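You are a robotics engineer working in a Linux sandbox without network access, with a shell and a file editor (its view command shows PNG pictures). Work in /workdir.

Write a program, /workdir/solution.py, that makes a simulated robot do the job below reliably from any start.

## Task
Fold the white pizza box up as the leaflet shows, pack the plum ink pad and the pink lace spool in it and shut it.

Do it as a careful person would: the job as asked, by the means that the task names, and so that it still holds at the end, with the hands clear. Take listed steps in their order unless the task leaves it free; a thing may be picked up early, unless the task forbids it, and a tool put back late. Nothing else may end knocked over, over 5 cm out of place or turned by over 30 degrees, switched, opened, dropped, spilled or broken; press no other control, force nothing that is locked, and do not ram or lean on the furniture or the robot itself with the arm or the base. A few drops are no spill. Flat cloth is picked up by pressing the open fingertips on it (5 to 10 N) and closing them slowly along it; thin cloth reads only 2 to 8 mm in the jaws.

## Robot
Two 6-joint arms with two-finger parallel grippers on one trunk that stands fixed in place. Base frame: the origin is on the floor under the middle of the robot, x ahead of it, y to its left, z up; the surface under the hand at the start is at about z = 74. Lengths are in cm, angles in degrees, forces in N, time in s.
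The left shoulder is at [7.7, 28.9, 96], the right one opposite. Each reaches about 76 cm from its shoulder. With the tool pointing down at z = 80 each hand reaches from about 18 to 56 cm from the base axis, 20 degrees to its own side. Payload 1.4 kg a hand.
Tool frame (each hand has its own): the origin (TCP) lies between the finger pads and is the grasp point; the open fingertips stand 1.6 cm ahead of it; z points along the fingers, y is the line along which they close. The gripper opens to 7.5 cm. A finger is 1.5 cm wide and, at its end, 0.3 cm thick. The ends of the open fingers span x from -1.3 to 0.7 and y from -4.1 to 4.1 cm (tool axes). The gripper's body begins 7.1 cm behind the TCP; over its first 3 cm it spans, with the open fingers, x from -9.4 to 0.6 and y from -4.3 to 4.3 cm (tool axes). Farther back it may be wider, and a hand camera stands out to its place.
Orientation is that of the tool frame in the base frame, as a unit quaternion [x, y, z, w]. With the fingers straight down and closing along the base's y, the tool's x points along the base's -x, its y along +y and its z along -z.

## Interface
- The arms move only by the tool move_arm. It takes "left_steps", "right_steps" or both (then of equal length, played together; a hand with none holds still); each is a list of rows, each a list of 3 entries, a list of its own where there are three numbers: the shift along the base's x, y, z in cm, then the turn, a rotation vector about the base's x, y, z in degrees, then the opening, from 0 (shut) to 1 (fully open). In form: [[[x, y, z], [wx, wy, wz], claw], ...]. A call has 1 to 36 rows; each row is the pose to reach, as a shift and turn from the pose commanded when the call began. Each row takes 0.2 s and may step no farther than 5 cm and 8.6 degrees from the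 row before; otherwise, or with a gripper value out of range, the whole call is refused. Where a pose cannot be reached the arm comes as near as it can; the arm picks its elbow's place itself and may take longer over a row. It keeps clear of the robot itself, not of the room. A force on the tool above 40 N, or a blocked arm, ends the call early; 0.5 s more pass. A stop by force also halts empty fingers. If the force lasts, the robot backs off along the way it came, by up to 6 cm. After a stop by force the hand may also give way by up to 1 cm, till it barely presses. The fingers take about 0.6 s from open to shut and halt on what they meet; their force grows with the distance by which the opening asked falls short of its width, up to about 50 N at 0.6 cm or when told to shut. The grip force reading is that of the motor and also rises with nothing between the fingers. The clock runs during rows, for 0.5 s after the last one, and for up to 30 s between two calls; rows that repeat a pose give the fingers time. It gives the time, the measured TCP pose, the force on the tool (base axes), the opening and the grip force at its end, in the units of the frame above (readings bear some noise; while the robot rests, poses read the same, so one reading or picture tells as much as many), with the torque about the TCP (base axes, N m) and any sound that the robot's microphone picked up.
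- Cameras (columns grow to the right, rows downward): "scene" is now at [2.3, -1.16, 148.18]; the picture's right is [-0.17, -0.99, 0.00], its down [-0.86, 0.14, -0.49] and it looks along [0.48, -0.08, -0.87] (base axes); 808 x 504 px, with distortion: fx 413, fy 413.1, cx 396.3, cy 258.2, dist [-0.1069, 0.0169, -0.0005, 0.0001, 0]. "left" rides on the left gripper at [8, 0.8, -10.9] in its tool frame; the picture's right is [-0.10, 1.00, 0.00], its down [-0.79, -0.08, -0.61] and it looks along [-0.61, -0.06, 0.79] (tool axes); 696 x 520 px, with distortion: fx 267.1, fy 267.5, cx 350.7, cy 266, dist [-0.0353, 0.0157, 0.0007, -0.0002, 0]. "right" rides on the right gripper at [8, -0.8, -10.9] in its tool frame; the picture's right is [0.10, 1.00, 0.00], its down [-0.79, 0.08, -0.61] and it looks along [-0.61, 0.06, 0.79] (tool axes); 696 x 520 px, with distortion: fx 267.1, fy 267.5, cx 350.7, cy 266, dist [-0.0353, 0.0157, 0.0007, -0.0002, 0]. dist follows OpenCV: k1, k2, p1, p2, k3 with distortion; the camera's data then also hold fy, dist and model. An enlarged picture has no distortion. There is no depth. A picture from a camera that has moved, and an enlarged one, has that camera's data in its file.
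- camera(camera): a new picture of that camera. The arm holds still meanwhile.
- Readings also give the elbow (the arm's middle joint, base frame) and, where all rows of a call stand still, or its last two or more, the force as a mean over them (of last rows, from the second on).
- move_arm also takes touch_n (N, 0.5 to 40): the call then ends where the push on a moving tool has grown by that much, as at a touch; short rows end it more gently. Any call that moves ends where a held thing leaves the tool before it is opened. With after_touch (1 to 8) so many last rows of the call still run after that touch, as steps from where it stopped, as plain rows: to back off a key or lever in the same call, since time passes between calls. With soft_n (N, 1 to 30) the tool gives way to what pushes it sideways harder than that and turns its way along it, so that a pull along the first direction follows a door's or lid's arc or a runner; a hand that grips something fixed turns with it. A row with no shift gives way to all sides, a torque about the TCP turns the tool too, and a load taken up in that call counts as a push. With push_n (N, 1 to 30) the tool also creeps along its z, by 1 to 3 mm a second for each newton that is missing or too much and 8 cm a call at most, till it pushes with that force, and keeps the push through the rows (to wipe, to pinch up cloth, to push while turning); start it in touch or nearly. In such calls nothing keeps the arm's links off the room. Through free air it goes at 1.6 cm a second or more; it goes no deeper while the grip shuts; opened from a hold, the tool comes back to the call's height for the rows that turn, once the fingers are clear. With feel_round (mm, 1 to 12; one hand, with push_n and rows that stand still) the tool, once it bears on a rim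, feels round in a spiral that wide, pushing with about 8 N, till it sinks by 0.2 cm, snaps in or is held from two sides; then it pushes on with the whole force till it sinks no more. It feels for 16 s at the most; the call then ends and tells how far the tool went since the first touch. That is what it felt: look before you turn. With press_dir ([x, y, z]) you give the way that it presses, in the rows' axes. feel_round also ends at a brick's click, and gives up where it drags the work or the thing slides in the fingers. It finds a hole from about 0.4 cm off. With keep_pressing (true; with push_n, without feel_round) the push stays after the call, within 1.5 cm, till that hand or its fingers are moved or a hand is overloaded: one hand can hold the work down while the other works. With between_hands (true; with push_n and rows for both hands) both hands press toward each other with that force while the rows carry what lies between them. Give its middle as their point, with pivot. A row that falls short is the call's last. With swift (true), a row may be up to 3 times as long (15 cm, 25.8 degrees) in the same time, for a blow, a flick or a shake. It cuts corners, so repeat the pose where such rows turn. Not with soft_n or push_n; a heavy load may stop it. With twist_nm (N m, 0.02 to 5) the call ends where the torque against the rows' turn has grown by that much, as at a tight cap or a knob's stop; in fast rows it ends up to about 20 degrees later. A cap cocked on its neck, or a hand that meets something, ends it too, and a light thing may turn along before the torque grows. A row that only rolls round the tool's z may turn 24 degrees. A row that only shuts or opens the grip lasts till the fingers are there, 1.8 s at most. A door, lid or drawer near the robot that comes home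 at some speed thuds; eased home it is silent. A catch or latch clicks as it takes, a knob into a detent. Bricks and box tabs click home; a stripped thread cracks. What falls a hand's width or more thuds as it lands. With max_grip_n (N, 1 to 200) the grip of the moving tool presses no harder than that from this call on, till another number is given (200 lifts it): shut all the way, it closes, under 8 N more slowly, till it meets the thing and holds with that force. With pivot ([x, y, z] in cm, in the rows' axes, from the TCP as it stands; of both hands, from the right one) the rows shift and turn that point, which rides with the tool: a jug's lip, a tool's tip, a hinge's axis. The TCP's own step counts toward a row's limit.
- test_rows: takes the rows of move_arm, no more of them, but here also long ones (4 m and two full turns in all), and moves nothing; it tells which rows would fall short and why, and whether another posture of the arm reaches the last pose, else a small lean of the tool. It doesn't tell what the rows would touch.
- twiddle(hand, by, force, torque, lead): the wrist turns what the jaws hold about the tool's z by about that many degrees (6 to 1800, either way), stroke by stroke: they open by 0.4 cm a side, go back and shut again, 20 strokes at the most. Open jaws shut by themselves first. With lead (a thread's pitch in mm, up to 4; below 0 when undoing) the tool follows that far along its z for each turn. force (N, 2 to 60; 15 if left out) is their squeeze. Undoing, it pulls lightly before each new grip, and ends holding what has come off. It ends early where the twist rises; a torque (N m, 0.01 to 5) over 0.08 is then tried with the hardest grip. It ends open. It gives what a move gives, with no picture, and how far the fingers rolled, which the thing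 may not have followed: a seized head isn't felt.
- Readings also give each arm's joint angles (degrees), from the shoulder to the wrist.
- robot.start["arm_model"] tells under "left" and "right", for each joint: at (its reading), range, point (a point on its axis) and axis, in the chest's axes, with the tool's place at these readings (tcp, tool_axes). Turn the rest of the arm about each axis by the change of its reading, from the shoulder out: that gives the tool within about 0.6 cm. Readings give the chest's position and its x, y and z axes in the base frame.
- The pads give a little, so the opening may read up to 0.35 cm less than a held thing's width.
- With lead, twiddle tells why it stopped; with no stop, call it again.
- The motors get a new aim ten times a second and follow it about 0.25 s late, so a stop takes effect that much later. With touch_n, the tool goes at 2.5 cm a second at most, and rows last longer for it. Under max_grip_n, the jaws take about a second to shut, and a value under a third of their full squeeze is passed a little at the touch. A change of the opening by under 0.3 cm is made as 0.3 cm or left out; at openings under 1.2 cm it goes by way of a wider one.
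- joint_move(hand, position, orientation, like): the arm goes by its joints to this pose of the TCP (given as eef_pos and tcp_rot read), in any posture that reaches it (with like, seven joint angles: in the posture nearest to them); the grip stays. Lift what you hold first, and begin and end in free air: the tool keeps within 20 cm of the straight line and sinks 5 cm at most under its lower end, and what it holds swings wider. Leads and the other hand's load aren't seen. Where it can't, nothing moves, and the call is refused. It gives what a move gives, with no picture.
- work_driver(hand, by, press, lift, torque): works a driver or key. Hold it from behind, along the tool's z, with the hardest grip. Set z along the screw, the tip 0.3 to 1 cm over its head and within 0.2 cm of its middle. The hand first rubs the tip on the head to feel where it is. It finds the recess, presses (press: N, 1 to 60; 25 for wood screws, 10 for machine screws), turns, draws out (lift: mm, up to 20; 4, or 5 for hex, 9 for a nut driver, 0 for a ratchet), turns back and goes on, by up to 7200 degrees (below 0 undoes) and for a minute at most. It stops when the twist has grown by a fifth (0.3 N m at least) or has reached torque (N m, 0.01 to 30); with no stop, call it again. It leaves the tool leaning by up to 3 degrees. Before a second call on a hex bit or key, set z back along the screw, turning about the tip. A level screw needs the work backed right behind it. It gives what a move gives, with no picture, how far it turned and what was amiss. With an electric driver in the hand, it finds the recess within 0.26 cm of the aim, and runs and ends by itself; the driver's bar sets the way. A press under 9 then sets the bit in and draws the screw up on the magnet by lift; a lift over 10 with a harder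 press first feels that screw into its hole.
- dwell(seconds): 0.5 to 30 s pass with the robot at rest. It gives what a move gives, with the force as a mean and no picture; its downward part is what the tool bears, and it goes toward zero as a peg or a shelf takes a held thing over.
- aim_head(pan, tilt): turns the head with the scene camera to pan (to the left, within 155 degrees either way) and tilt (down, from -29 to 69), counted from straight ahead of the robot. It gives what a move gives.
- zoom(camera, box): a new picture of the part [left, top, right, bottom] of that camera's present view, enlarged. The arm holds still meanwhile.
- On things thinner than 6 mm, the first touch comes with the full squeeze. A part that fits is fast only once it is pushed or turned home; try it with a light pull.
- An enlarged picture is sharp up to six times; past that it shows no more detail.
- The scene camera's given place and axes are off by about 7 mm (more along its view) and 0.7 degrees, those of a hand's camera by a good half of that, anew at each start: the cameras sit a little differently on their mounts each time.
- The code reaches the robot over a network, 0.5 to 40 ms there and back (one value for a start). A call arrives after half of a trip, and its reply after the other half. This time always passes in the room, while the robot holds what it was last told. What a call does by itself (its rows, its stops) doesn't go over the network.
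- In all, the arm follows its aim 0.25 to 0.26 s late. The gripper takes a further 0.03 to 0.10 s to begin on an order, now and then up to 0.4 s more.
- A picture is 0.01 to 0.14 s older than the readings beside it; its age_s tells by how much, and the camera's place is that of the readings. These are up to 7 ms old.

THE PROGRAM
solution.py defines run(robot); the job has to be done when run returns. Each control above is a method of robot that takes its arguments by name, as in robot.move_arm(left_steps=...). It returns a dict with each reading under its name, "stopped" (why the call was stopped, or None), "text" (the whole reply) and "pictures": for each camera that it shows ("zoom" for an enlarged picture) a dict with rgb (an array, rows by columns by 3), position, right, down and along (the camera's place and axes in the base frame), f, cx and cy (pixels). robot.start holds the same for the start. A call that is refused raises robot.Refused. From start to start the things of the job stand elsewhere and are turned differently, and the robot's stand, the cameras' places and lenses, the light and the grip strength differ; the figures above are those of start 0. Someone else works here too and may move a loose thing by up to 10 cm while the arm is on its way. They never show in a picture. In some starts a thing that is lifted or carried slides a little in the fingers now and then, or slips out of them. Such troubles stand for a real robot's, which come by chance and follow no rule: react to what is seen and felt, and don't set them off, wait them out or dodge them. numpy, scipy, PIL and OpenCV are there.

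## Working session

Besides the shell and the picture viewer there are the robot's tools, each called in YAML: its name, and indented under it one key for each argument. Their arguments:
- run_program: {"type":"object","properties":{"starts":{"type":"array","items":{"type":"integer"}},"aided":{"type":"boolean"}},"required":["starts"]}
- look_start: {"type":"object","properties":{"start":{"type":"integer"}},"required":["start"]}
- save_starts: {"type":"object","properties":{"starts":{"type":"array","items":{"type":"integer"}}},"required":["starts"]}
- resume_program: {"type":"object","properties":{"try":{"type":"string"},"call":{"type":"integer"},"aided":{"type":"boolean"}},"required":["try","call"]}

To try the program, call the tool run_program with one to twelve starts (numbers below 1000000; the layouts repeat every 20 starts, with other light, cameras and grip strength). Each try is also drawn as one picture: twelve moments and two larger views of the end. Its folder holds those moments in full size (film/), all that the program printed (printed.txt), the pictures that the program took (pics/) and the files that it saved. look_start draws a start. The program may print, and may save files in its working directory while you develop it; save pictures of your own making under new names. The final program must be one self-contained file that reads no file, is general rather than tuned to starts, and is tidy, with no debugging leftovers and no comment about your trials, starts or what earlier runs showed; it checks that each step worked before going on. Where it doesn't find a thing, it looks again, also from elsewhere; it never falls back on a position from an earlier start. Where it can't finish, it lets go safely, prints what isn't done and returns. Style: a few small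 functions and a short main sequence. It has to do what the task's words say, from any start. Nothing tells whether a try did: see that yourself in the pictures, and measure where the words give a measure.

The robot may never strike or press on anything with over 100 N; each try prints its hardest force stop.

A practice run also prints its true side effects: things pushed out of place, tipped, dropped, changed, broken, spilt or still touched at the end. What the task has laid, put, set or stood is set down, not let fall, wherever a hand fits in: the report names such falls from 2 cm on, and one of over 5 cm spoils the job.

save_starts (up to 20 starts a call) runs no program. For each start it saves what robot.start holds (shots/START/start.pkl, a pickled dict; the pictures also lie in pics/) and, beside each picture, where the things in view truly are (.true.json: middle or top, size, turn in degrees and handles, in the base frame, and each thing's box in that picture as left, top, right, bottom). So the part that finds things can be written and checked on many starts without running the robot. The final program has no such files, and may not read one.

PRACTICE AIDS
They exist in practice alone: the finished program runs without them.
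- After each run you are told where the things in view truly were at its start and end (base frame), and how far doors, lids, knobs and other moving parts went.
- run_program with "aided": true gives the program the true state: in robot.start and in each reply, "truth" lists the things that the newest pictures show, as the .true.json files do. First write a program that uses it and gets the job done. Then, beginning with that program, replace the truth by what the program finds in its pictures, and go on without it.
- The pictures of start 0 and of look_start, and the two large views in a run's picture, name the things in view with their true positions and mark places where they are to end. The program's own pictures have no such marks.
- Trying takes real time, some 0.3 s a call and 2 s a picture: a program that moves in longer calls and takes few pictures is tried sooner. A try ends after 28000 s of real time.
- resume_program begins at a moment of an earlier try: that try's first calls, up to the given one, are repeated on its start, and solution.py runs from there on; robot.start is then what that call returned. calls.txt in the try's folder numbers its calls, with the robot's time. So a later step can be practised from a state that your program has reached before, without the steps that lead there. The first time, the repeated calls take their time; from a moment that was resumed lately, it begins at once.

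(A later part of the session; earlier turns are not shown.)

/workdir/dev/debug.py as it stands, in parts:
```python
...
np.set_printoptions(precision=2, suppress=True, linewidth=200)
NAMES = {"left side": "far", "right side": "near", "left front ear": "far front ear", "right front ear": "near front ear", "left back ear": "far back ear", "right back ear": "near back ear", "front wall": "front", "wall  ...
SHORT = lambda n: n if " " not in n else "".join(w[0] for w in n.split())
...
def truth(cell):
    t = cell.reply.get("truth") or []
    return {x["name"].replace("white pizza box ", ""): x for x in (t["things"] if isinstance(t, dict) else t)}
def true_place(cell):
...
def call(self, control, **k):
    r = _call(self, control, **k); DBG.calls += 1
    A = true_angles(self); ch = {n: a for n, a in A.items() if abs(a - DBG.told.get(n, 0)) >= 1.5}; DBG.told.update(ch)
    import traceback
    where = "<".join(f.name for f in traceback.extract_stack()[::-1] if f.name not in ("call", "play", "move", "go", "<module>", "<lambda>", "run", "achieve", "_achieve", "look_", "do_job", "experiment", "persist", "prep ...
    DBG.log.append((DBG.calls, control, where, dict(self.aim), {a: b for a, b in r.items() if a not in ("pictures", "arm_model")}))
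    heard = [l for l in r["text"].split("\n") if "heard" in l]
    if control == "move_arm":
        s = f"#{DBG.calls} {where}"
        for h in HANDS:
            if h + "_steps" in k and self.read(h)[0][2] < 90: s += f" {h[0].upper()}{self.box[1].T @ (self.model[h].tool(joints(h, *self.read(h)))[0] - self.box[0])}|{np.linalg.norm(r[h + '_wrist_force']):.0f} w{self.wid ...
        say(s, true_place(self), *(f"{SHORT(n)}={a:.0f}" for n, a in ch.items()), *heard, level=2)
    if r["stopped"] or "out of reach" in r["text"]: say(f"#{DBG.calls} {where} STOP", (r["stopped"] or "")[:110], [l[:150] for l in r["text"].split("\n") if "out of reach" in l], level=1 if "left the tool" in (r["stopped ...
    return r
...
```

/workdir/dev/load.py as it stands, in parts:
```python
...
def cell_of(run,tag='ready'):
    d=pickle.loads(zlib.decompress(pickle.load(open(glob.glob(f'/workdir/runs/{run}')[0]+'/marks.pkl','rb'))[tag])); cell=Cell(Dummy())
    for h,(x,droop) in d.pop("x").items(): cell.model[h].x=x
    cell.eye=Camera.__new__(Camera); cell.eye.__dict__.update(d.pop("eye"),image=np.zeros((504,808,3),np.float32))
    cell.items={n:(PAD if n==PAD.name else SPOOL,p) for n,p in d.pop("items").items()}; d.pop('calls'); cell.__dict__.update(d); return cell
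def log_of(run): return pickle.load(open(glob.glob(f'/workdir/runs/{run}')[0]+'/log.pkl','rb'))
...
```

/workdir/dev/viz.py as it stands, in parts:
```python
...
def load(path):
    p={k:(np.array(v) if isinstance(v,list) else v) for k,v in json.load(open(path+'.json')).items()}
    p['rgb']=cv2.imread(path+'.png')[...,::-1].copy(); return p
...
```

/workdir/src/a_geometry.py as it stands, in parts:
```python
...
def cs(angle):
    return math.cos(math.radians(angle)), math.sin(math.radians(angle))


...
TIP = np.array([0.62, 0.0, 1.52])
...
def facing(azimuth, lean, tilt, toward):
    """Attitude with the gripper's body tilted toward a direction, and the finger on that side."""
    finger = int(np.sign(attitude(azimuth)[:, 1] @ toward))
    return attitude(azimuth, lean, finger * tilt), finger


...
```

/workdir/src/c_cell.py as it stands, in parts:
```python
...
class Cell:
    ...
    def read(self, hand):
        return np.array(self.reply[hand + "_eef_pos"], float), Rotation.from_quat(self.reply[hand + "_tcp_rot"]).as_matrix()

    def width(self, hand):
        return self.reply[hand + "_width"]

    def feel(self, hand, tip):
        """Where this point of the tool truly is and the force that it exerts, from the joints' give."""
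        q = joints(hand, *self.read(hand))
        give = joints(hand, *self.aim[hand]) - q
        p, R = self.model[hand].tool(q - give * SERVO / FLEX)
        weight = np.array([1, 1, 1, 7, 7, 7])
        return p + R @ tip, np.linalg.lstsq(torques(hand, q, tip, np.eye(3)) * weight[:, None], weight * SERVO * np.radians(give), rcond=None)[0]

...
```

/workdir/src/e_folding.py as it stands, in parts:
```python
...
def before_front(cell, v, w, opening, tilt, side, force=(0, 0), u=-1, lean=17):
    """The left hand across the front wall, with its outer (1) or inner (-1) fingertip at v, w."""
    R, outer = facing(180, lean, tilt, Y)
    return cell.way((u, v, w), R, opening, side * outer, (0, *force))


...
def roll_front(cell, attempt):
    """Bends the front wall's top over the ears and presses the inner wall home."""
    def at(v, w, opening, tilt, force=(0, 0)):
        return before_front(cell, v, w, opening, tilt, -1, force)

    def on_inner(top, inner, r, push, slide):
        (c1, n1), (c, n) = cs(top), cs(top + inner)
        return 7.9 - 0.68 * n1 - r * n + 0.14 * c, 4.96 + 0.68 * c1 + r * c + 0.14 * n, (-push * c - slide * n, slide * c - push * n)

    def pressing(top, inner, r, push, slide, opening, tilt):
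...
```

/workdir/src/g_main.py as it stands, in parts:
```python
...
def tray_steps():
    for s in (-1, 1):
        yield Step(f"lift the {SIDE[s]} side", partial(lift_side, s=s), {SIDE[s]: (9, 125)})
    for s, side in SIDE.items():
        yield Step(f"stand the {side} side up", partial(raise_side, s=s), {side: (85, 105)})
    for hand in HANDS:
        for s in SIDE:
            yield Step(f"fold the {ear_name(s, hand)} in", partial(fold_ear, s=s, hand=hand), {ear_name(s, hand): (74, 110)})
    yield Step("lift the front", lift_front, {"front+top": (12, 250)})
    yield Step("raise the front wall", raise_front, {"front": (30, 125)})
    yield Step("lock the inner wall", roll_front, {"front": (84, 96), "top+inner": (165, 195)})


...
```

```bash
cd /workdir && cat > /tmp/t7.py <<'E'
exec(open('/workdir/dev/load.py').read())
NM={"front wall":"front","wall top":"top","inner wall":"inner"}
for run,tag,lo,hi,ops in (('063_start22','raise the front wall',361,375,None),('066_start22','raise the front wall',367,380,None)):
    log,_=log_of(run); c=cell_of(run,tag); A={}
    for i,(n,ctl,wh,aim,r) in enumerate(log[:-1]):
        for t in r.get('truth') or []:
            k=t['name'].replace('white pizza box ','')
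            if k in NM and 'now' in t: A[NM[k]]=t['now']
        if lo<=n<=hi and ctl=='move_arm':
            c.reply=r; c.aim=log[i+1][3]; R,outer=facing(180,17,20,Y)
            p,f=c.feel('left',TIP-outer*c.width('left')/2*Y); p=c.box[1].T@(p-c.box[0]); f=c.box[1].T@f
            a=np.cumsum([A['front'],A['top'],A['inner']]); P=[np.array([7.9,.14])]
            for L,an in zip((4.82,.68),a): P.append(P[-1]+L*np.array(cs(an)))
            M=[(p[1]-q[0])*f[2]-(p[2]-q[1])*f[1] for q in P]
            print(n,[round(A[k]) for k in('front','top','inner')],'tip',p[1:].round(1),'F',f[1:].round(1),'r',round(np.linalg.norm(p[1:]-P[2]),1),'M',np.round(M))
E
python3 /tmp/t7.py
```

```text
361 [85, 22, 9] tip [7.9 7.1] F [-3.5 -2.2] r 1.5 M [25.  8.  6.]
362 [91, 39, 15] tip [6.2 6.6] F [-3.5 -3.5] r 1.6 M [28. 11.  8.]
363 [92, 44, 22] tip [5.9 6.2] F [-4.3 -9. ] r 1.6 M [44. 22. 16.]
364 [91, 42, 48] tip [5.8 5.6] F [ -1.7 -12.6] r 1.5 M [36. 26. 20.]
365 [91, 37, 65] tip [5.9 5.2] F [ -0.9 -20. ] r 1.5 M [45. 39. 30.]
366 [88, 52, 95] tip [6.5 3.9] F [  6.6 -10.5] r 1.8 M [-10.  23.  20.]
368 [87, 46, 94] tip [5.8 3.3] F [-0.1 -3.1] r 2.9 M [7. 7. 6.]
369 [87, 46, 98] tip [5.7 2.7] F [-0.1 -4.7] r 3.4 M [11. 11.  9.]
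370 [88, 47, 102] tip [5.7 2. ] F [-1.6 -8.6] r 3.9 M [22. 15. 11.]
371 [87, 43, 98] tip [5.2 1.9] F [ 1.3 -1.3] r 4.4 M [1. 8. 8.]
372 [88, 44, 109] tip [5.9 1.5] F [ 0.3 -2.6] r 4.3 M [5. 6. 5.]
373 [90, 46, 116] tip [6.5 1.3] F [-0.  -2.1] r 4.3 M [3. 3. 2.]
374 [90, 49, 121] tip [7.  1.1] F [-0.1 -1.1] r 4.3 M [ 1.  1. -0.]
375 [90, 49, 121] tip [7.1 1.1] F [-0.5 -2.3] r 4.3 M [ 2. -0. -2.]
367 [81, 8, 42] tip [7.9 7.2] F [-4.4 -3.4] r 1.8 M [31. 13. 10.]
368 [90, 11, 51] tip [6.2 6.7] F [-3.5 -4. ] r 1.9 M [30. 13. 10.]
369 [90, 14, 65] tip [5.9 6.2] F [-3.  -7.4] r 1.9 M [32. 18. 15.]
370 [87, 18, 94] tip [6.3 5.2] F [-0.5 -8.6] r 1.8 M [16. 17. 15.]
371 [89, 18, 126] tip [6.7 4.2] F [ 5.  -6.9] r 1.8 M [-12.  12.  14.]
372 [90, 19, 131] tip [6.8 3.9] F [ 7.1 -8.9] r 1.9 M [-17.  17.  20.]
374 [87, 16, 122] tip [6.  3.5] F [-0.  -3.4] r 2.9 M [7. 7. 7.]
375 [88, 16, 127] tip [5.8 2.8] F [ 0.  -4.6] r 3.5 M [10. 11. 10.]
376 [90, 16, 133] tip [6. 2.] F [-1.6 -8.4] r 4.0 M [19. 12.  9.]
377 [86, 15, 121] tip [5.2 2. ] F [ 1.8 -0.7] r 4.7 M [-2.  7.  8.]
378 [90, 14, 136] tip [6.  1.6] F [ 0.3 -2.3] r 4.4 M [4. 5. 5.]
379 [90, 23, 134] tip [6.5 1.3] F [-0. -2.] r 4.4 M [3. 3. 2.]
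380 [91, 31, 132] tip [6.8 1.3] F [-0.1 -2.5] r 4.3 M [3. 2. 1.]
```

```bash
cd /workdir && wc -l src/*.py && ls runs | tail -10
```

```text
  245 src/a_geometry.py
  260 src/b_seeing.py
  258 src/c_cell.py
   73 src/d_survey.py
  356 src/e_folding.py
  110 src/f_packing.py
  120 src/g_main.py
 1422 total
058_start26
058_start28
059_start22
060_start22
061_start22
062_start22
063_start22
064_start22
065_start22
066_start22
```

```bash
cd /workdir && cat src/a_geometry.py src/c_cell.py
```

```text
"""Folds a flat pizza box blank, packs an ink pad and a lace spool in it and shuts it.

Lengths are in cm, angles in degrees, forces in N. The box frame has its origin under the middle
of the box's floor, u away from the robot, v toward the front wall (the robot's left) and w up.
"""
import copy
import math
import re
from collections import namedtuple
from contextlib import suppress
from functools import partial

import cv2
import numpy as np
from scipy.ndimage import map_coordinates
from scipy.optimize import least_squares
from scipy.spatial.transform import Rotation

TABLE = 74.0
CARD = 0.28
X, Y, UP = np.eye(3)


class Unfinished(Exception):
    """A step of the job cannot be done."""


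# ---------------------------------------------------------------- geometry

def cs(angle):
    return math.cos(math.radians(angle)), math.sin(math.radians(angle))


def unit(vector):
    return np.asarray(vector, float) / np.linalg.norm(vector)


def turn(vector):
    """Rotation matrix of a rotation vector in degrees."""
    return cv2.Rodrigues(np.radians(np.asarray(vector, float)))[0]


def turn_of(R):
    skew = np.array([R[2, 1] - R[1, 2], R[0, 2] - R[2, 0], R[1, 0] - R[0, 1]]) / 2
    sine = math.hypot(*skew)
    return skew * math.degrees(math.atan2(sine, (np.trace(R) - 1) / 2)) / max(sine, 1e-12)


def box_at(x, y, yaw):
    """The box frame of a box that lies at this place on the table."""
    return np.array([x, y, TABLE]), turn(yaw * UP)


def place_of(box):
    return np.array([box[0][0], box[0][1], math.degrees(math.atan2(box[1][1, 0], box[1][0, 0]))])


def cut_pattern():
    """The blank's panels: name -> (parent, point on the crease, crease axis, outline lying flat)."""
    def mirrored(half):
        return half + [(-u, v) for u, v in half[::-1]]

    panels = {
        "floor": (None, (0, 0), X, mirrored([(8.65, -7.9), (8.65, 7.9)])),
        "front": ("floor", (0, 7.9), X, mirrored([(8.75, 7.9), (8.75, 12.72)])),
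        "top": ("front", (0, 12.72), X, mirrored([(8.38, 12.72), (8.35, 13.4)])),
        "inner": ("top", (0, 13.4), X, mirrored([(8.35, 13.4), (8.08, 17.95), (6.5, 17.95), (6.3, 18.25),
                                                 (3.2, 18.25), (3.0, 17.95)])),
        "back": ("floor", (0, -7.9), -X, mirrored([(8.65, -12.7), (8.65, -7.9)])),
        "lid": ("back", (0, -12.7), -X, mirrored([(8.22, -27.47), (8.22, -12.7)])),
        "flap": ("lid", (0, -27.5), -X, mirrored([(6.55, -31.38), (7.7, -27.5)])),
    }
    wall = [(8.65, -7.58), (13.45, -7.58), (13.45, 7.58), (8.65, 7.58)]
    front_ear = [(8.95, 7.58), (13.25, 7.58), (13.25, 11.6), (12.3, 13.53), (8.95, 13.53)]
    back_ear = [(8.95, -13.03), (12.27, -13.03), (13.25, -11.1), (13.25, -7.58), (8.95, -7.58)]
    wing = [(8.22, -26.62), (12.15, -25.2), (12.15, -17.6), (11.0, -15.4), (9.8, -14.0), (8.9, -13.4), (8.22, -13.3)]
    for s, side in SIDE.items():
        for name, parent, point, axis, outline in (
                (side, "floor", (s * 8.65, 0), -s * Y, wall),
                (side + " front ear", side, (0, 7.58), X, front_ear),
                (side + " back ear", side, (0, -7.58), -X, back_ear),
                (side + " wing", "lid", (s * 8.2, 0), -s * Y, wing)):
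            panels[name] = (parent, point, axis, [(s * u, v) for u, v in outline][::s])
    return panels


SIDE = {1: "far", -1: "near"}
PANELS = cut_pattern()


def folded(angles):
    """Rotation and shift that take each flat panel to its place in the box frame."""
    placed = {None: (np.eye(3), CARD / 2 * UP)}
    for name, (parent, point, axis, _) in PANELS.items():
        R, p = turn(axis * angles.get(name, 0.0)), np.array([*point, 0.0])
        placed[name] = (placed[parent][0] @ R, placed[parent][0] @ (p - R @ p) + placed[parent][1])
    del placed[None]
    return placed


def corners(box, angles):
    points = [np.array(PANELS[name][3]) @ R[:, :2].T + t for name, (R, t) in folded(angles).items()]
    return np.vstack(points) @ box[1].T + box[0]


# ---------------------------------------------------------------- the arms

HANDS = ("left", "right")
SIGN = {"left": 1, "right": -1}
OTHER = {"left": "right", "right": "left"}
DOWN = np.diag([-1.0, 1.0, -1.0])
LIMITS = np.array([[-148, 173], [-88, 118], [22, 169], [-88, 88], [2, 178], [-118, 118]], float)
WRIST_TO_TCP = np.array([4.4, 0.0, 16.63])
TIP = np.array([0.62, 0.0, 1.52])
SERVO = np.array([330, 345, 360, 14, 12, 10])        # N m / rad; this give shows in the readings
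FLEX = np.array([1600, 2100, 1100, 105, 115, 100])   # N m / rad; this give does not
OPEN = 7.5

# Spheres (frame, x, y, z, radius); the frames are the tool's, the wrist's and the forearm's.
ARM_SPHERES = np.array([
    [0, -0.6, 1.3, 2.7, 1.1], [0, -4.7, -2.8, -3.3, 0.7], [0, -8.0, 5.5, -6.4, 0.8], [0, -7.8, -3.2, -8.3, 1.6],
    [0, -3.0, 3.5, -6.5, 0.8], [0, -1.3, -3.0, -6.2, 0.2], [0, 9.0, 0.9, -11.5, 0.9], [0, -3.6, -1.8, -13.6, 1.8],
    [1, 7.7, 3.4, -1.7, 0.6], [1, 0.2, 0.2, 0.0, 4.3], [1, 5.0, 0.2, 0.6, 4.4], [2, 0.6, 2.4, 0.4, 3.6],
    [2, 0.1, -1.2, -1.1, 4.5], [2, -4.9, 0.4, -1.8, 4.2], [2, -13.5, 0.2, -1.2, 3.9]])
HAND_SPHERES = np.array([
    [0, -0.6, 0.4, -0.4, 2.1], [0, 0.2, -1.3, -3.5, 1.2], [0, -7.3, -0.2, -5.6, 3.0], [0, -7.8, -2.7, -8.1, 2.3],
    [0, -0.7, 3.3, -7.0, 1.8], [0, 0.1, -3.0, -6.7, 1.3], [0, 8.7, 0.8, -12.0, 2.0], [0, -4.4, -0.2, -11.5, 3.3],
    [0, -5.1, 0.1, -14.9, 3.6], [1, 0.1, -0.3, 0.6, 4.0], [2, 0.0, 0.0, 0.0, 4.0]])
FINGER_SPHERES = np.array([[0, 0, 0, 1.0, 0.5], [0, -1.2, 0.3, -1.5, 1.3], [0, -1, 0.9, -4.5, 1.6], [0, -7, 0.9, -4.5, 1.6]])
TRUNK_CORNER = np.array([15.8, 85.6])                # x and z of the trunk's front top edge

Links = namedtuple("Links", "p R frames points axes")


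def links(hand, q):
    """Forward kinematics."""
    s = SIGN[hand]
    foot, base = np.array([6, 30 * s, 96.0]), turn(-s * q[0] * UP)
    fore, pitch = base @ turn((q[1] + q[2] - 90) * Y), base @ turn((q[1] + q[2] + q[3] - 180) * Y)
    shoulder = foot + 2 * base[:, 0]
    elbow = shoulder + base @ turn(q[1] * Y) @ [0, 0, 26.4]
    knuckle = elbow + fore @ [24.5, 0, 6.0]
    wrist = knuckle - 7.4 * pitch[:, 2]
    yawed = pitch @ turn(s * (q[4] - 90) * X)
    R = yawed @ turn(s * q[5] * UP) @ DOWN
    p = wrist + R @ WRIST_TO_TCP
    return Links(p, R, ((p, R), (wrist, pitch), (knuckle, fore)), (foot, shoulder, elbow, knuckle, wrist, wrist),
                 (-s * UP, base[:, 1], base[:, 1], base[:, 1], s * pitch[:, 0], s * yawed[:, 2]))


def joints(hand, p, R):
    """Inverse kinematics; beyond its reach the arm is stretched out."""
    s = SIGN[hand]
    w = p - R @ WRIST_TO_TCP - [6, 30 * s, 96]
    heading = math.degrees(math.atan2(w[1], w[0]))
    M = turn(-heading * UP) @ R @ DOWN
    pitch = math.atan2(M[0, 2], M[2, 2])
    r, z = math.hypot(w[0], w[1]) - 2 + 7.4 * math.sin(pitch), w[2] + 7.4 * math.cos(pitch)
    upper, lower = 26.4, math.hypot(24.5, 6)
    d = min(max(math.hypot(r, z), 2.0), upper + lower - 1e-6)
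    shoulder = math.atan2(r, z) - math.acos((upper**2 + d**2 - lower**2) / (2 * upper * d))
    elbow = math.pi - math.acos((upper**2 + lower**2 - d**2) / (2 * upper * lower)) + math.atan2(6, 24.5)
    return np.degrees([-s * math.radians(heading), shoulder, elbow, pitch + math.pi - shoulder - elbow,
                       math.pi / 2 - s * math.asin(np.clip(M[1, 2], -1, 1)), s * math.atan2(M[1, 0], M[1, 1])])


def torques(hand, q, tip, force):
    """Joint torques that press the tool's point tip on something with this force."""
    arm = links(hand, q)
    return np.cross(arm.axes, arm.p + arm.R @ tip - np.array(arm.points)) @ force / 100


def spheres(table, frames):
    return np.array([frames[int(row[0])][0] + frames[int(row[0])][1] @ row[1:4] for row in table]), table[:, 4]


def gap_between(a, b):
    return (np.linalg.norm(a[0][:, None] - b[0], axis=2) - a[1][:, None] - b[1]).min()


def attitude(azimuth, lean=0.0, tilt=0.0):
    """Tool pointing down with its camera toward azimuth, leaning that way and tilted sideways."""
    return turn(azimuth * UP) @ turn(tilt * X) @ turn(lean * Y) @ np.diag([1.0, -1.0, -1.0])


def facing(azimuth, lean, tilt, toward):
    """Attitude with the gripper's body tilted toward a direction, and the finger on that side."""
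    finger = int(np.sign(attitude(azimuth)[:, 1] @ toward))
    return attitude(azimuth, lean, finger * tilt), finger


class ArmModel:
    """Where the tool and its camera truly are, for a pose as the motors read it.

    The parameters are the foot's shift (3) and lean (2), the joints' offsets (6) and sag (4)
    and the camera's shift (3) and turn (3) on its mount.
    """
    MEAN = np.r_[np.zeros(4), -1.2, np.zeros(6), 0.25, 0.55, 0.9, -0.5, np.zeros(6)]
    SPREAD = np.r_[2, 2, 2, 0.7, 0.9, 2, 2, 2, 4, 3, 3, 0.15, 0.2, 0.2, 0.3, 0.35, 0.35, 0.35, 0.4, 0.4, 0.4]

    def __init__(self, hand):
        self.hand, self.x = hand, self.MEAN.copy()

    def tool(self, q, x=None):
        x = self.x if x is None else x
        wrist = -cs(q[1] + q[2] + q[3] - 180)[1]
        elbow = 0.7 * cs(q[1] + q[2] - 104)[0] + 0.3 * wrist
        sag = x[11:15] * [cs(q[1])[1] + elbow, elbow, wrist, cs(q[4] - 90)[1]]
        arm = links(self.hand, q + x[5:11] + np.r_[0, sag, 0])
        foot, lean = np.array([6, 30 * SIGN[self.hand], 92.0]), turn([x[3], x[4], 0])
        return foot + x[:3] + lean @ (arm.p - foot), lean @ arm.R

    def order(self, way):
        """The pose to command so that the tool truly gets to this way point and presses as asked."""
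        p, R = way.p, way.R
        for _ in range(3):
            got_p, got_R = self.tool(joints(self.hand, p, R))
            p, R = p + way.p - got_p, way.R @ got_R.T @ R
        q = joints(self.hand, p, R)
        give = np.degrees(torques(self.hand, q, way.tip, way.force) * (1 / SERVO + 1 / FLEX)) if way.force.any() else 0
        return links(self.hand, q + give)[:2]

    def mounted(self, cam, read, tool, x):
        p, R = read[1].T @ (cam.p - read[0]) + x[15:18], turn(x[18:]) @ read[1].T @ cam.R
        return cam.at(tool[0] + tool[1] @ p, tool[1] @ R)

    def camera(self, cam, read):
        return self.mounted(cam, read, self.tool(joints(self.hand, *read)), self.x)

    def learn(self, fingertips, views):
        """Fits the model to sights of the hand's own fingertips and of the flat blank."""
        def residuals(z):
            x = self.MEAN + z * self.SPREAD
            out = [z]
            for cam, read, points, pixels in fingertips:
                out.append((self.mounted(cam, read, (np.zeros(3), np.eye(3)), x).pixels(points) - pixels).ravel() / 0.5)
            for cam, read, q, seen, centre, weight in views:
                now = self.mounted(cam, read, self.tool(q, x), x)
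                R = now.R @ seen.R.T
                out.append(weight @ np.r_[now.p - centre - R @ (seen.p - centre), turn_of(R)])
            return np.concatenate(out)

        result = least_squares(residuals, (self.x - self.MEAN) / self.SPREAD, loss="soft_l1", f_scale=2.5, max_nfev=8)
        self.x = self.MEAN + result.x * self.SPREAD
        return result.fun[len(self.x):]


# ---------------------------------------------------------------- the robot and what it knows

Way = namedtuple("Way", "p R opening tip force")
WORLD = box_at(0, 0, 0)
ROOMY_PLACES = np.array([[40.0, 6.0, 0.0], [40.0, 14.0, -16.0]])


class Stopped(Exception):
    """A move did not end as planned; the step has to be begun anew."""


def way_in(frame, point, R, opening=0.0, finger=0, force=(0, 0, 0)):
    """A way point: a finger's tip (0: the middle between both) at this point, pressing with this force."""
    tip, R = TIP + finger * opening / 2 * Y, frame[1] @ R
    return Way(frame[0] + frame[1] @ point - R @ tip, R, opening, tip, frame[1] @ force)


def in_step(ways):
    """Pairs up the hands' way points; a hand that has run out of them stays at its last."""
    count = max(map(len, ways.values()))
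    return [{hand: own[min(i, len(own) - 1)] for hand, own in ways.items()} for i in range(count)]


def parked(hand):
    return way_in(WORLD, (30, 42 * SIGN[hand], 22), attitude(140 * SIGN[hand]), OPEN)


class Cell:
    def __init__(self, robot):
        self.robot, self.reply = robot, robot.start
        self.model = {hand: ArmModel(hand) for hand in HANDS}
        self.aim = {hand: self.read(hand) for hand in HANDS}
        self.opening, self.unsure = dict.fromkeys(HANDS, OPEN), set(HANDS)
        self.box, self.angles = box_at(*ROOMY_PLACES[0]), dict.fromkeys(PANELS, 0.0)
        self.eye, self.obstacles, self.distances, self.table_edge = None, np.zeros(GRID.shape[:2], np.uint8), None, 0.0
        self.bare, self.items, self.pinching = None, {}, False

    def call(self, control, **arguments):
        try:
            self.reply = {**self.reply, **getattr(self.robot, control)(**arguments)}
        except self.robot.Refused as why:
            raise Stopped(why) from why
        return self.reply

    def wait(self, seconds):
        self.call("dwell", seconds=seconds)

    def read(self, hand):
        return np.array(self.reply[hand + "_eef_pos"], float), Rotation.from_quat(self.reply[hand + "_tcp_rot"]).as_matrix()

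    def width(self, hand):
        return self.reply[hand + "_width"]

    def feel(self, hand, tip):
        """Where this point of the tool truly is and the force that it exerts, from the joints' give."""
        q = joints(hand, *self.read(hand))
        give = joints(hand, *self.aim[hand]) - q
        p, R = self.model[hand].tool(q - give * SERVO / FLEX)
        weight = np.array([1, 1, 1, 7, 7, 7])
        return p + R @ tip, np.linalg.lstsq(torques(hand, q, tip, np.eye(3)) * weight[:, None], weight * SERVO * np.radians(give), rcond=None)[0]

    def way(self, *arguments, **options):
        return way_in(self.box, *arguments, **options)

    def swing(self, hand, way):
        """Way points that take the hand to this one by an even turn of its joints."""
        model = self.model[hand]
        start, end = joints(hand, *self.aim[hand]), joints(hand, *model.order(way))
        stops = np.linspace(start, end, int(abs(end - start).max() / 7) + 2)[1:-1]
        return [Way(*model.tool(q), way.opening, TIP, np.zeros(3)) for q in stops] + [way]

    def move(self, ways, cm=3.0, deg=7.5, **options):
        """Takes each hand through its way points, at most cm and deg a row."""
        goals = [{hand: (*self.model[hand].order(way), way.opening) for hand, way in stage.items()} for stage in in_step(ways)]
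        for _ in range(12):
            rows = self.rows_through(goals, cm, deg)
            goals = self.play(rows[:36], options) + rows[36:]
            if not goals:
                return
        raise Stopped("the move does not come to an end")

    def rows_through(self, goals, cm, deg):
        rows, last = [], dict(self.aim)
        for goal in goals:
            legs = {hand: (p - last[hand][0], turn_of(R @ last[hand][1].T)) for hand, (p, R, _) in goal.items()}
            count = max(1, *(math.ceil(max(np.linalg.norm(shift) / cm, np.linalg.norm(spin) / deg) - 1e-3) for shift, spin in legs.values()))
            rows += [{hand: (last[hand][0] + shift * i / count, turn(spin * i / count) @ last[hand][1], goal[hand][2])
                      for hand, (shift, spin) in legs.items()} for i in range(1, count + 1)]
            last.update(goal)
        return rows

    def play(self, rows, options):
        """One call of move_arm. Returns the rows that are left if it ended because card slid out of the jaws."""
        steps = {hand + "_steps": [[(row[hand][0] - self.aim[hand][0]).tolist(), turn_of(row[hand][1] @ self.aim[hand][1].T).tolist(),
                                    min(row[hand][2] / OPEN, 1.0)] for row in rows] for hand in rows[0]}
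        reply = self.call("move_arm", **steps, **options)
        for hand, (p, R, opening) in rows[-1].items():
            self.aim[hand], self.opening[hand] = (p, R), opening
        meant = {hand: (*self.aim[hand], self.opening[hand]) for hand in HANDS}
        short = [hand for hand in HANDS if hand + " hand out of reach" in reply["text"]]
        for hand in HANDS if reply["stopped"] else short:
            self.aim[hand] = self.read(hand)
            self.unsure.add(hand)
        if reply["stopped"] and "left the tool" in reply["stopped"]:
            row = re.search(r"row (\d+)", reply["stopped"])
            return [{**meant, **rest} for rest in rows[min(int(row[1]) if row else 36, len(rows)) - 1:]]
        if reply["stopped"] or short:
            raise Stopped(reply["stopped"] or "out of reach")
        return []

    def go(self, hand, ways, **options):
        self.move({hand: ways}, **options)

    def park(self, *hands):
        """Takes the hands aside. After a stop only a move by the joints makes the commanded pose known again."""
        self.move({hand: self.swing(hand, parked(hand)) for hand in hands}, cm=4.5, deg=8.4)
        for hand in sorted(self.unsure & set(hands)):
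            p, R = self.aim[hand]
            with suppress(Stopped):
                self.call("joint_move", hand=hand, position=p.tolist(), orientation=Rotation.from_matrix(R).as_quat().tolist())
                self.unsure.remove(hand)

    def touch(self, hand, way):
        """Lowers the fingertip on to the surface at this way point and corrects the arm's height by it."""
        in_air = np.clip(self.feel(hand, way.tip)[1][2], -4, 0)
        for depth in np.arange(0, 1.7, 0.2):
            self.go(hand, [way._replace(p=way.p - depth * UP)] * 2, cm=0.4)
            tip, force = self.feel(hand, way.tip)
            if force[2] < in_air - 6:
                self.model[hand].x[2] -= tip[2] - (way.p + way.R @ way.tip)[2]
                return
        raise Stopped("nothing under the fingertip")

    def picture(self, around, half=120):
        """An enlarged picture of these points from the head."""
        pixels = self.eye.pixels(around)
        size = np.array(self.eye.image.shape[1::-1])
        half = min(max(half, *((np.ptp(pixels, axis=0) / 2 + 18) * [1, 1.6])), 300) * np.array([1, 1 / 1.6])
        middle = np.clip((pixels.min(0) + pixels.max(0)) / 2, half, size - half)
        reply = self.call("zoom", camera="scene", box=[int(edge) for edge in (*(middle - half), *(middle + half))])
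        return Camera(reply["pictures"]["zoom"]).at(self.eye.p, self.eye.R)

    def evidence(self, cam):
        return card_evidence(cam, hidden_by_robot(cam, [links(hand, joints(hand, *self.read(hand))) for hand in HANDS]))

    def look(self, *free, **expected):
        """Measures the box's place and the named creases anew; returns how far the box has moved."""
        self.angles.update(expected)
        before = corners(self.box, self.angles)
        for _ in range(3):
            cam, place = self.picture(corners(self.box, self.angles)), place_of(self.box)
            rows, columns = np.array([(20, 90), (20, 170), (80, 90), (80, 170)]).T
            lift = cv2.getPerspectiveTransform(np.float32([columns, rows]).T.copy(), np.float32(cam.pixels(GRID[rows, columns])))
            backdrop = cv2.warpPerspective(self.obstacles, lift, cam.image.shape[1::-1])
            found, angles, fit = fit_box(cam, self.evidence(cam), backdrop, place, self.angles, [*free, *expected])
            self.box, self.angles = box_at(*found), {**self.angles, **angles}
            if fit > 0.85 and math.dist(found[:2], place[:2]) < 2:
                return np.linalg.norm(corners(self.box, self.angles)[:4] - before[:4], axis=1).max()
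        raise Stopped("the box does not look as it should")

    def make_sure(self):
        """Ends the step if the box is no longer where the hands are heading."""
        if self.look() > 1.5:
            raise Stopped("the box has been moved")

    def clearance(self, points):
        """How far each point is from the items on the table and from the leaflet, which leans back."""
        height = points[:, 2] - TABLE
        cells = (points[:, :2] - 0.45 * height[:, None] * [1, 0] - GRID[0, 0, :2]) / CELL
        gaps = [0.9 * map_coordinates(self.distances, cells.T, order=1, mode="nearest")]
        for item, place in self.items.values():
            beside = abs((points - [*place[:2], TABLE]) @ turn(place[2] * UP))[:, :2] - item.rim.max(0)[:2]
            gaps.append(np.maximum(beside.max(1), height - item.height))
        return np.min(gaps, axis=0)


class Rehearsal(Cell):
    """Takes down the poses of a step without moving, to judge where the box should lie for it."""

    def __init__(self, cell, act):
        self.__dict__.update(cell.__dict__, angles=dict(cell.angles), stages=[{}], shapes=[])
        self.look()
        act(self)

    def call(self, control, **arguments):
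        return self.reply

    def swing(self, hand, way):
        return [way]

    def move(self, ways, **options):
        stages = in_step(ways)
        for stage in stages:
            known = self.stages[-1]
            change = max(np.linalg.norm(way.p - known[hand].p) / 3 + np.linalg.norm(way.R - known[hand].R) / 0.5
                         + np.linalg.norm(way.force - known[hand].force) / 8 if hand in known else 9 for hand, way in stage.items())
            if change > (0.3 if stage is stages[-1] else 1):
                self.stages.append({**known, **stage})

    def park(self, *hands):
        self.stages.append({hand: way for hand, way in self.stages[-1].items() if hand not in hands})

    def touch(self, hand, way):
        self.go(hand, [way])

    def look(self, *free, **expected):
        self.angles.update(expected)
        self.shapes.append(rim_of(WORLD, self.angles) - WORLD[0])
        return 0.0

    def margins(self, place):
        """The room (about in cm) that the step has with the box at this place, by what limits it."""
        box = box_at(*place)
        R = box[1] @ self.box[1].T
        shape = np.vstack(self.shapes) @ box[1].T + box[0]
        found = {"table": [place[0] - 5.5 - self.table_edge + 1], "things": [self.clearance(shape).min()],
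                 "joints": [], "trunk": [], "arms": [9]}
        solids = {}
        for stage in self.stages:
            for hand, way in stage.items():
                if id(way) not in solids:
                    there = way._replace(p=box[0] + R @ (way.p - self.box[0]), R=R @ way.R, force=R @ way.force)
                    solids[id(way)] = self.judge(hand, there, found)
            if len(stage) == 2:
                left, right = (solids[id(way)] for way in stage.values())
                found["arms"] += [gap_between(left[0], right[0]), gap_between(left[1], right[1]) - 0.5]
        return {limit: min(values) for limit, values in found.items()}

    def judge(self, hand, way, found):
        q = joints(hand, *self.model[hand].order(way))
        told, true = links(hand, q).frames, links(hand, joints(hand, way.p, way.R)).frames
        fingers = np.vstack([(FINGER_SPHERES + [0, 0, way.opening / 2, 0, 0]) * [1, 1, side, 1, 1] for side in (1, -1)])
        if way.force[2] < -7.5:
            found["table"].append(way.p[0] - self.table_edge + 1)
        found["joints"].append((np.minimum(q - LIMITS[:, 0], LIMITS[:, 1] - q) / [3, 3, 7, 3, 3, 3]).min())
        for frames in (told, true):
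            centres, radii = spheres(HAND_SPHERES, frames)
            beyond = centres[:, ::2] - TRUNK_CORNER
            found["trunk"].append((np.hypot(*np.maximum(beyond, 0).T) + np.minimum(beyond.max(1), 0) - radii).min() - 0.5)
        centres, radii = spheres(np.vstack([HAND_SPHERES[2:], fingers]), true)
        found["things"].append((self.clearance(centres) - radii).min())
        return spheres(ARM_SPHERES, told), spheres(np.vstack([ARM_SPHERES, fingers]), true)

    def best_place(self):
        """Where the box lies now if there is room enough, else the nearest place with more of it."""
        here = place_of(self.box)

        def merit(place):
            room = np.array(list(self.margins(place).values()))
            return -np.log(np.exp(-2 * room).sum() + math.exp(-4)) / 2 - 0.02 * np.linalg.norm((place - here) * [1, 1, 0.3]) - (place[2] / 50) ** 4

        staying = merit(here)
        if staying > 1.2:
            return here
        place, best = climb(merit, max(here, *ROOMY_PLACES, key=merit), np.diag([1, 1.5, 3.5]), (3, 1.5, 0.7))
        return place if best > staying + 0.25 else here
```

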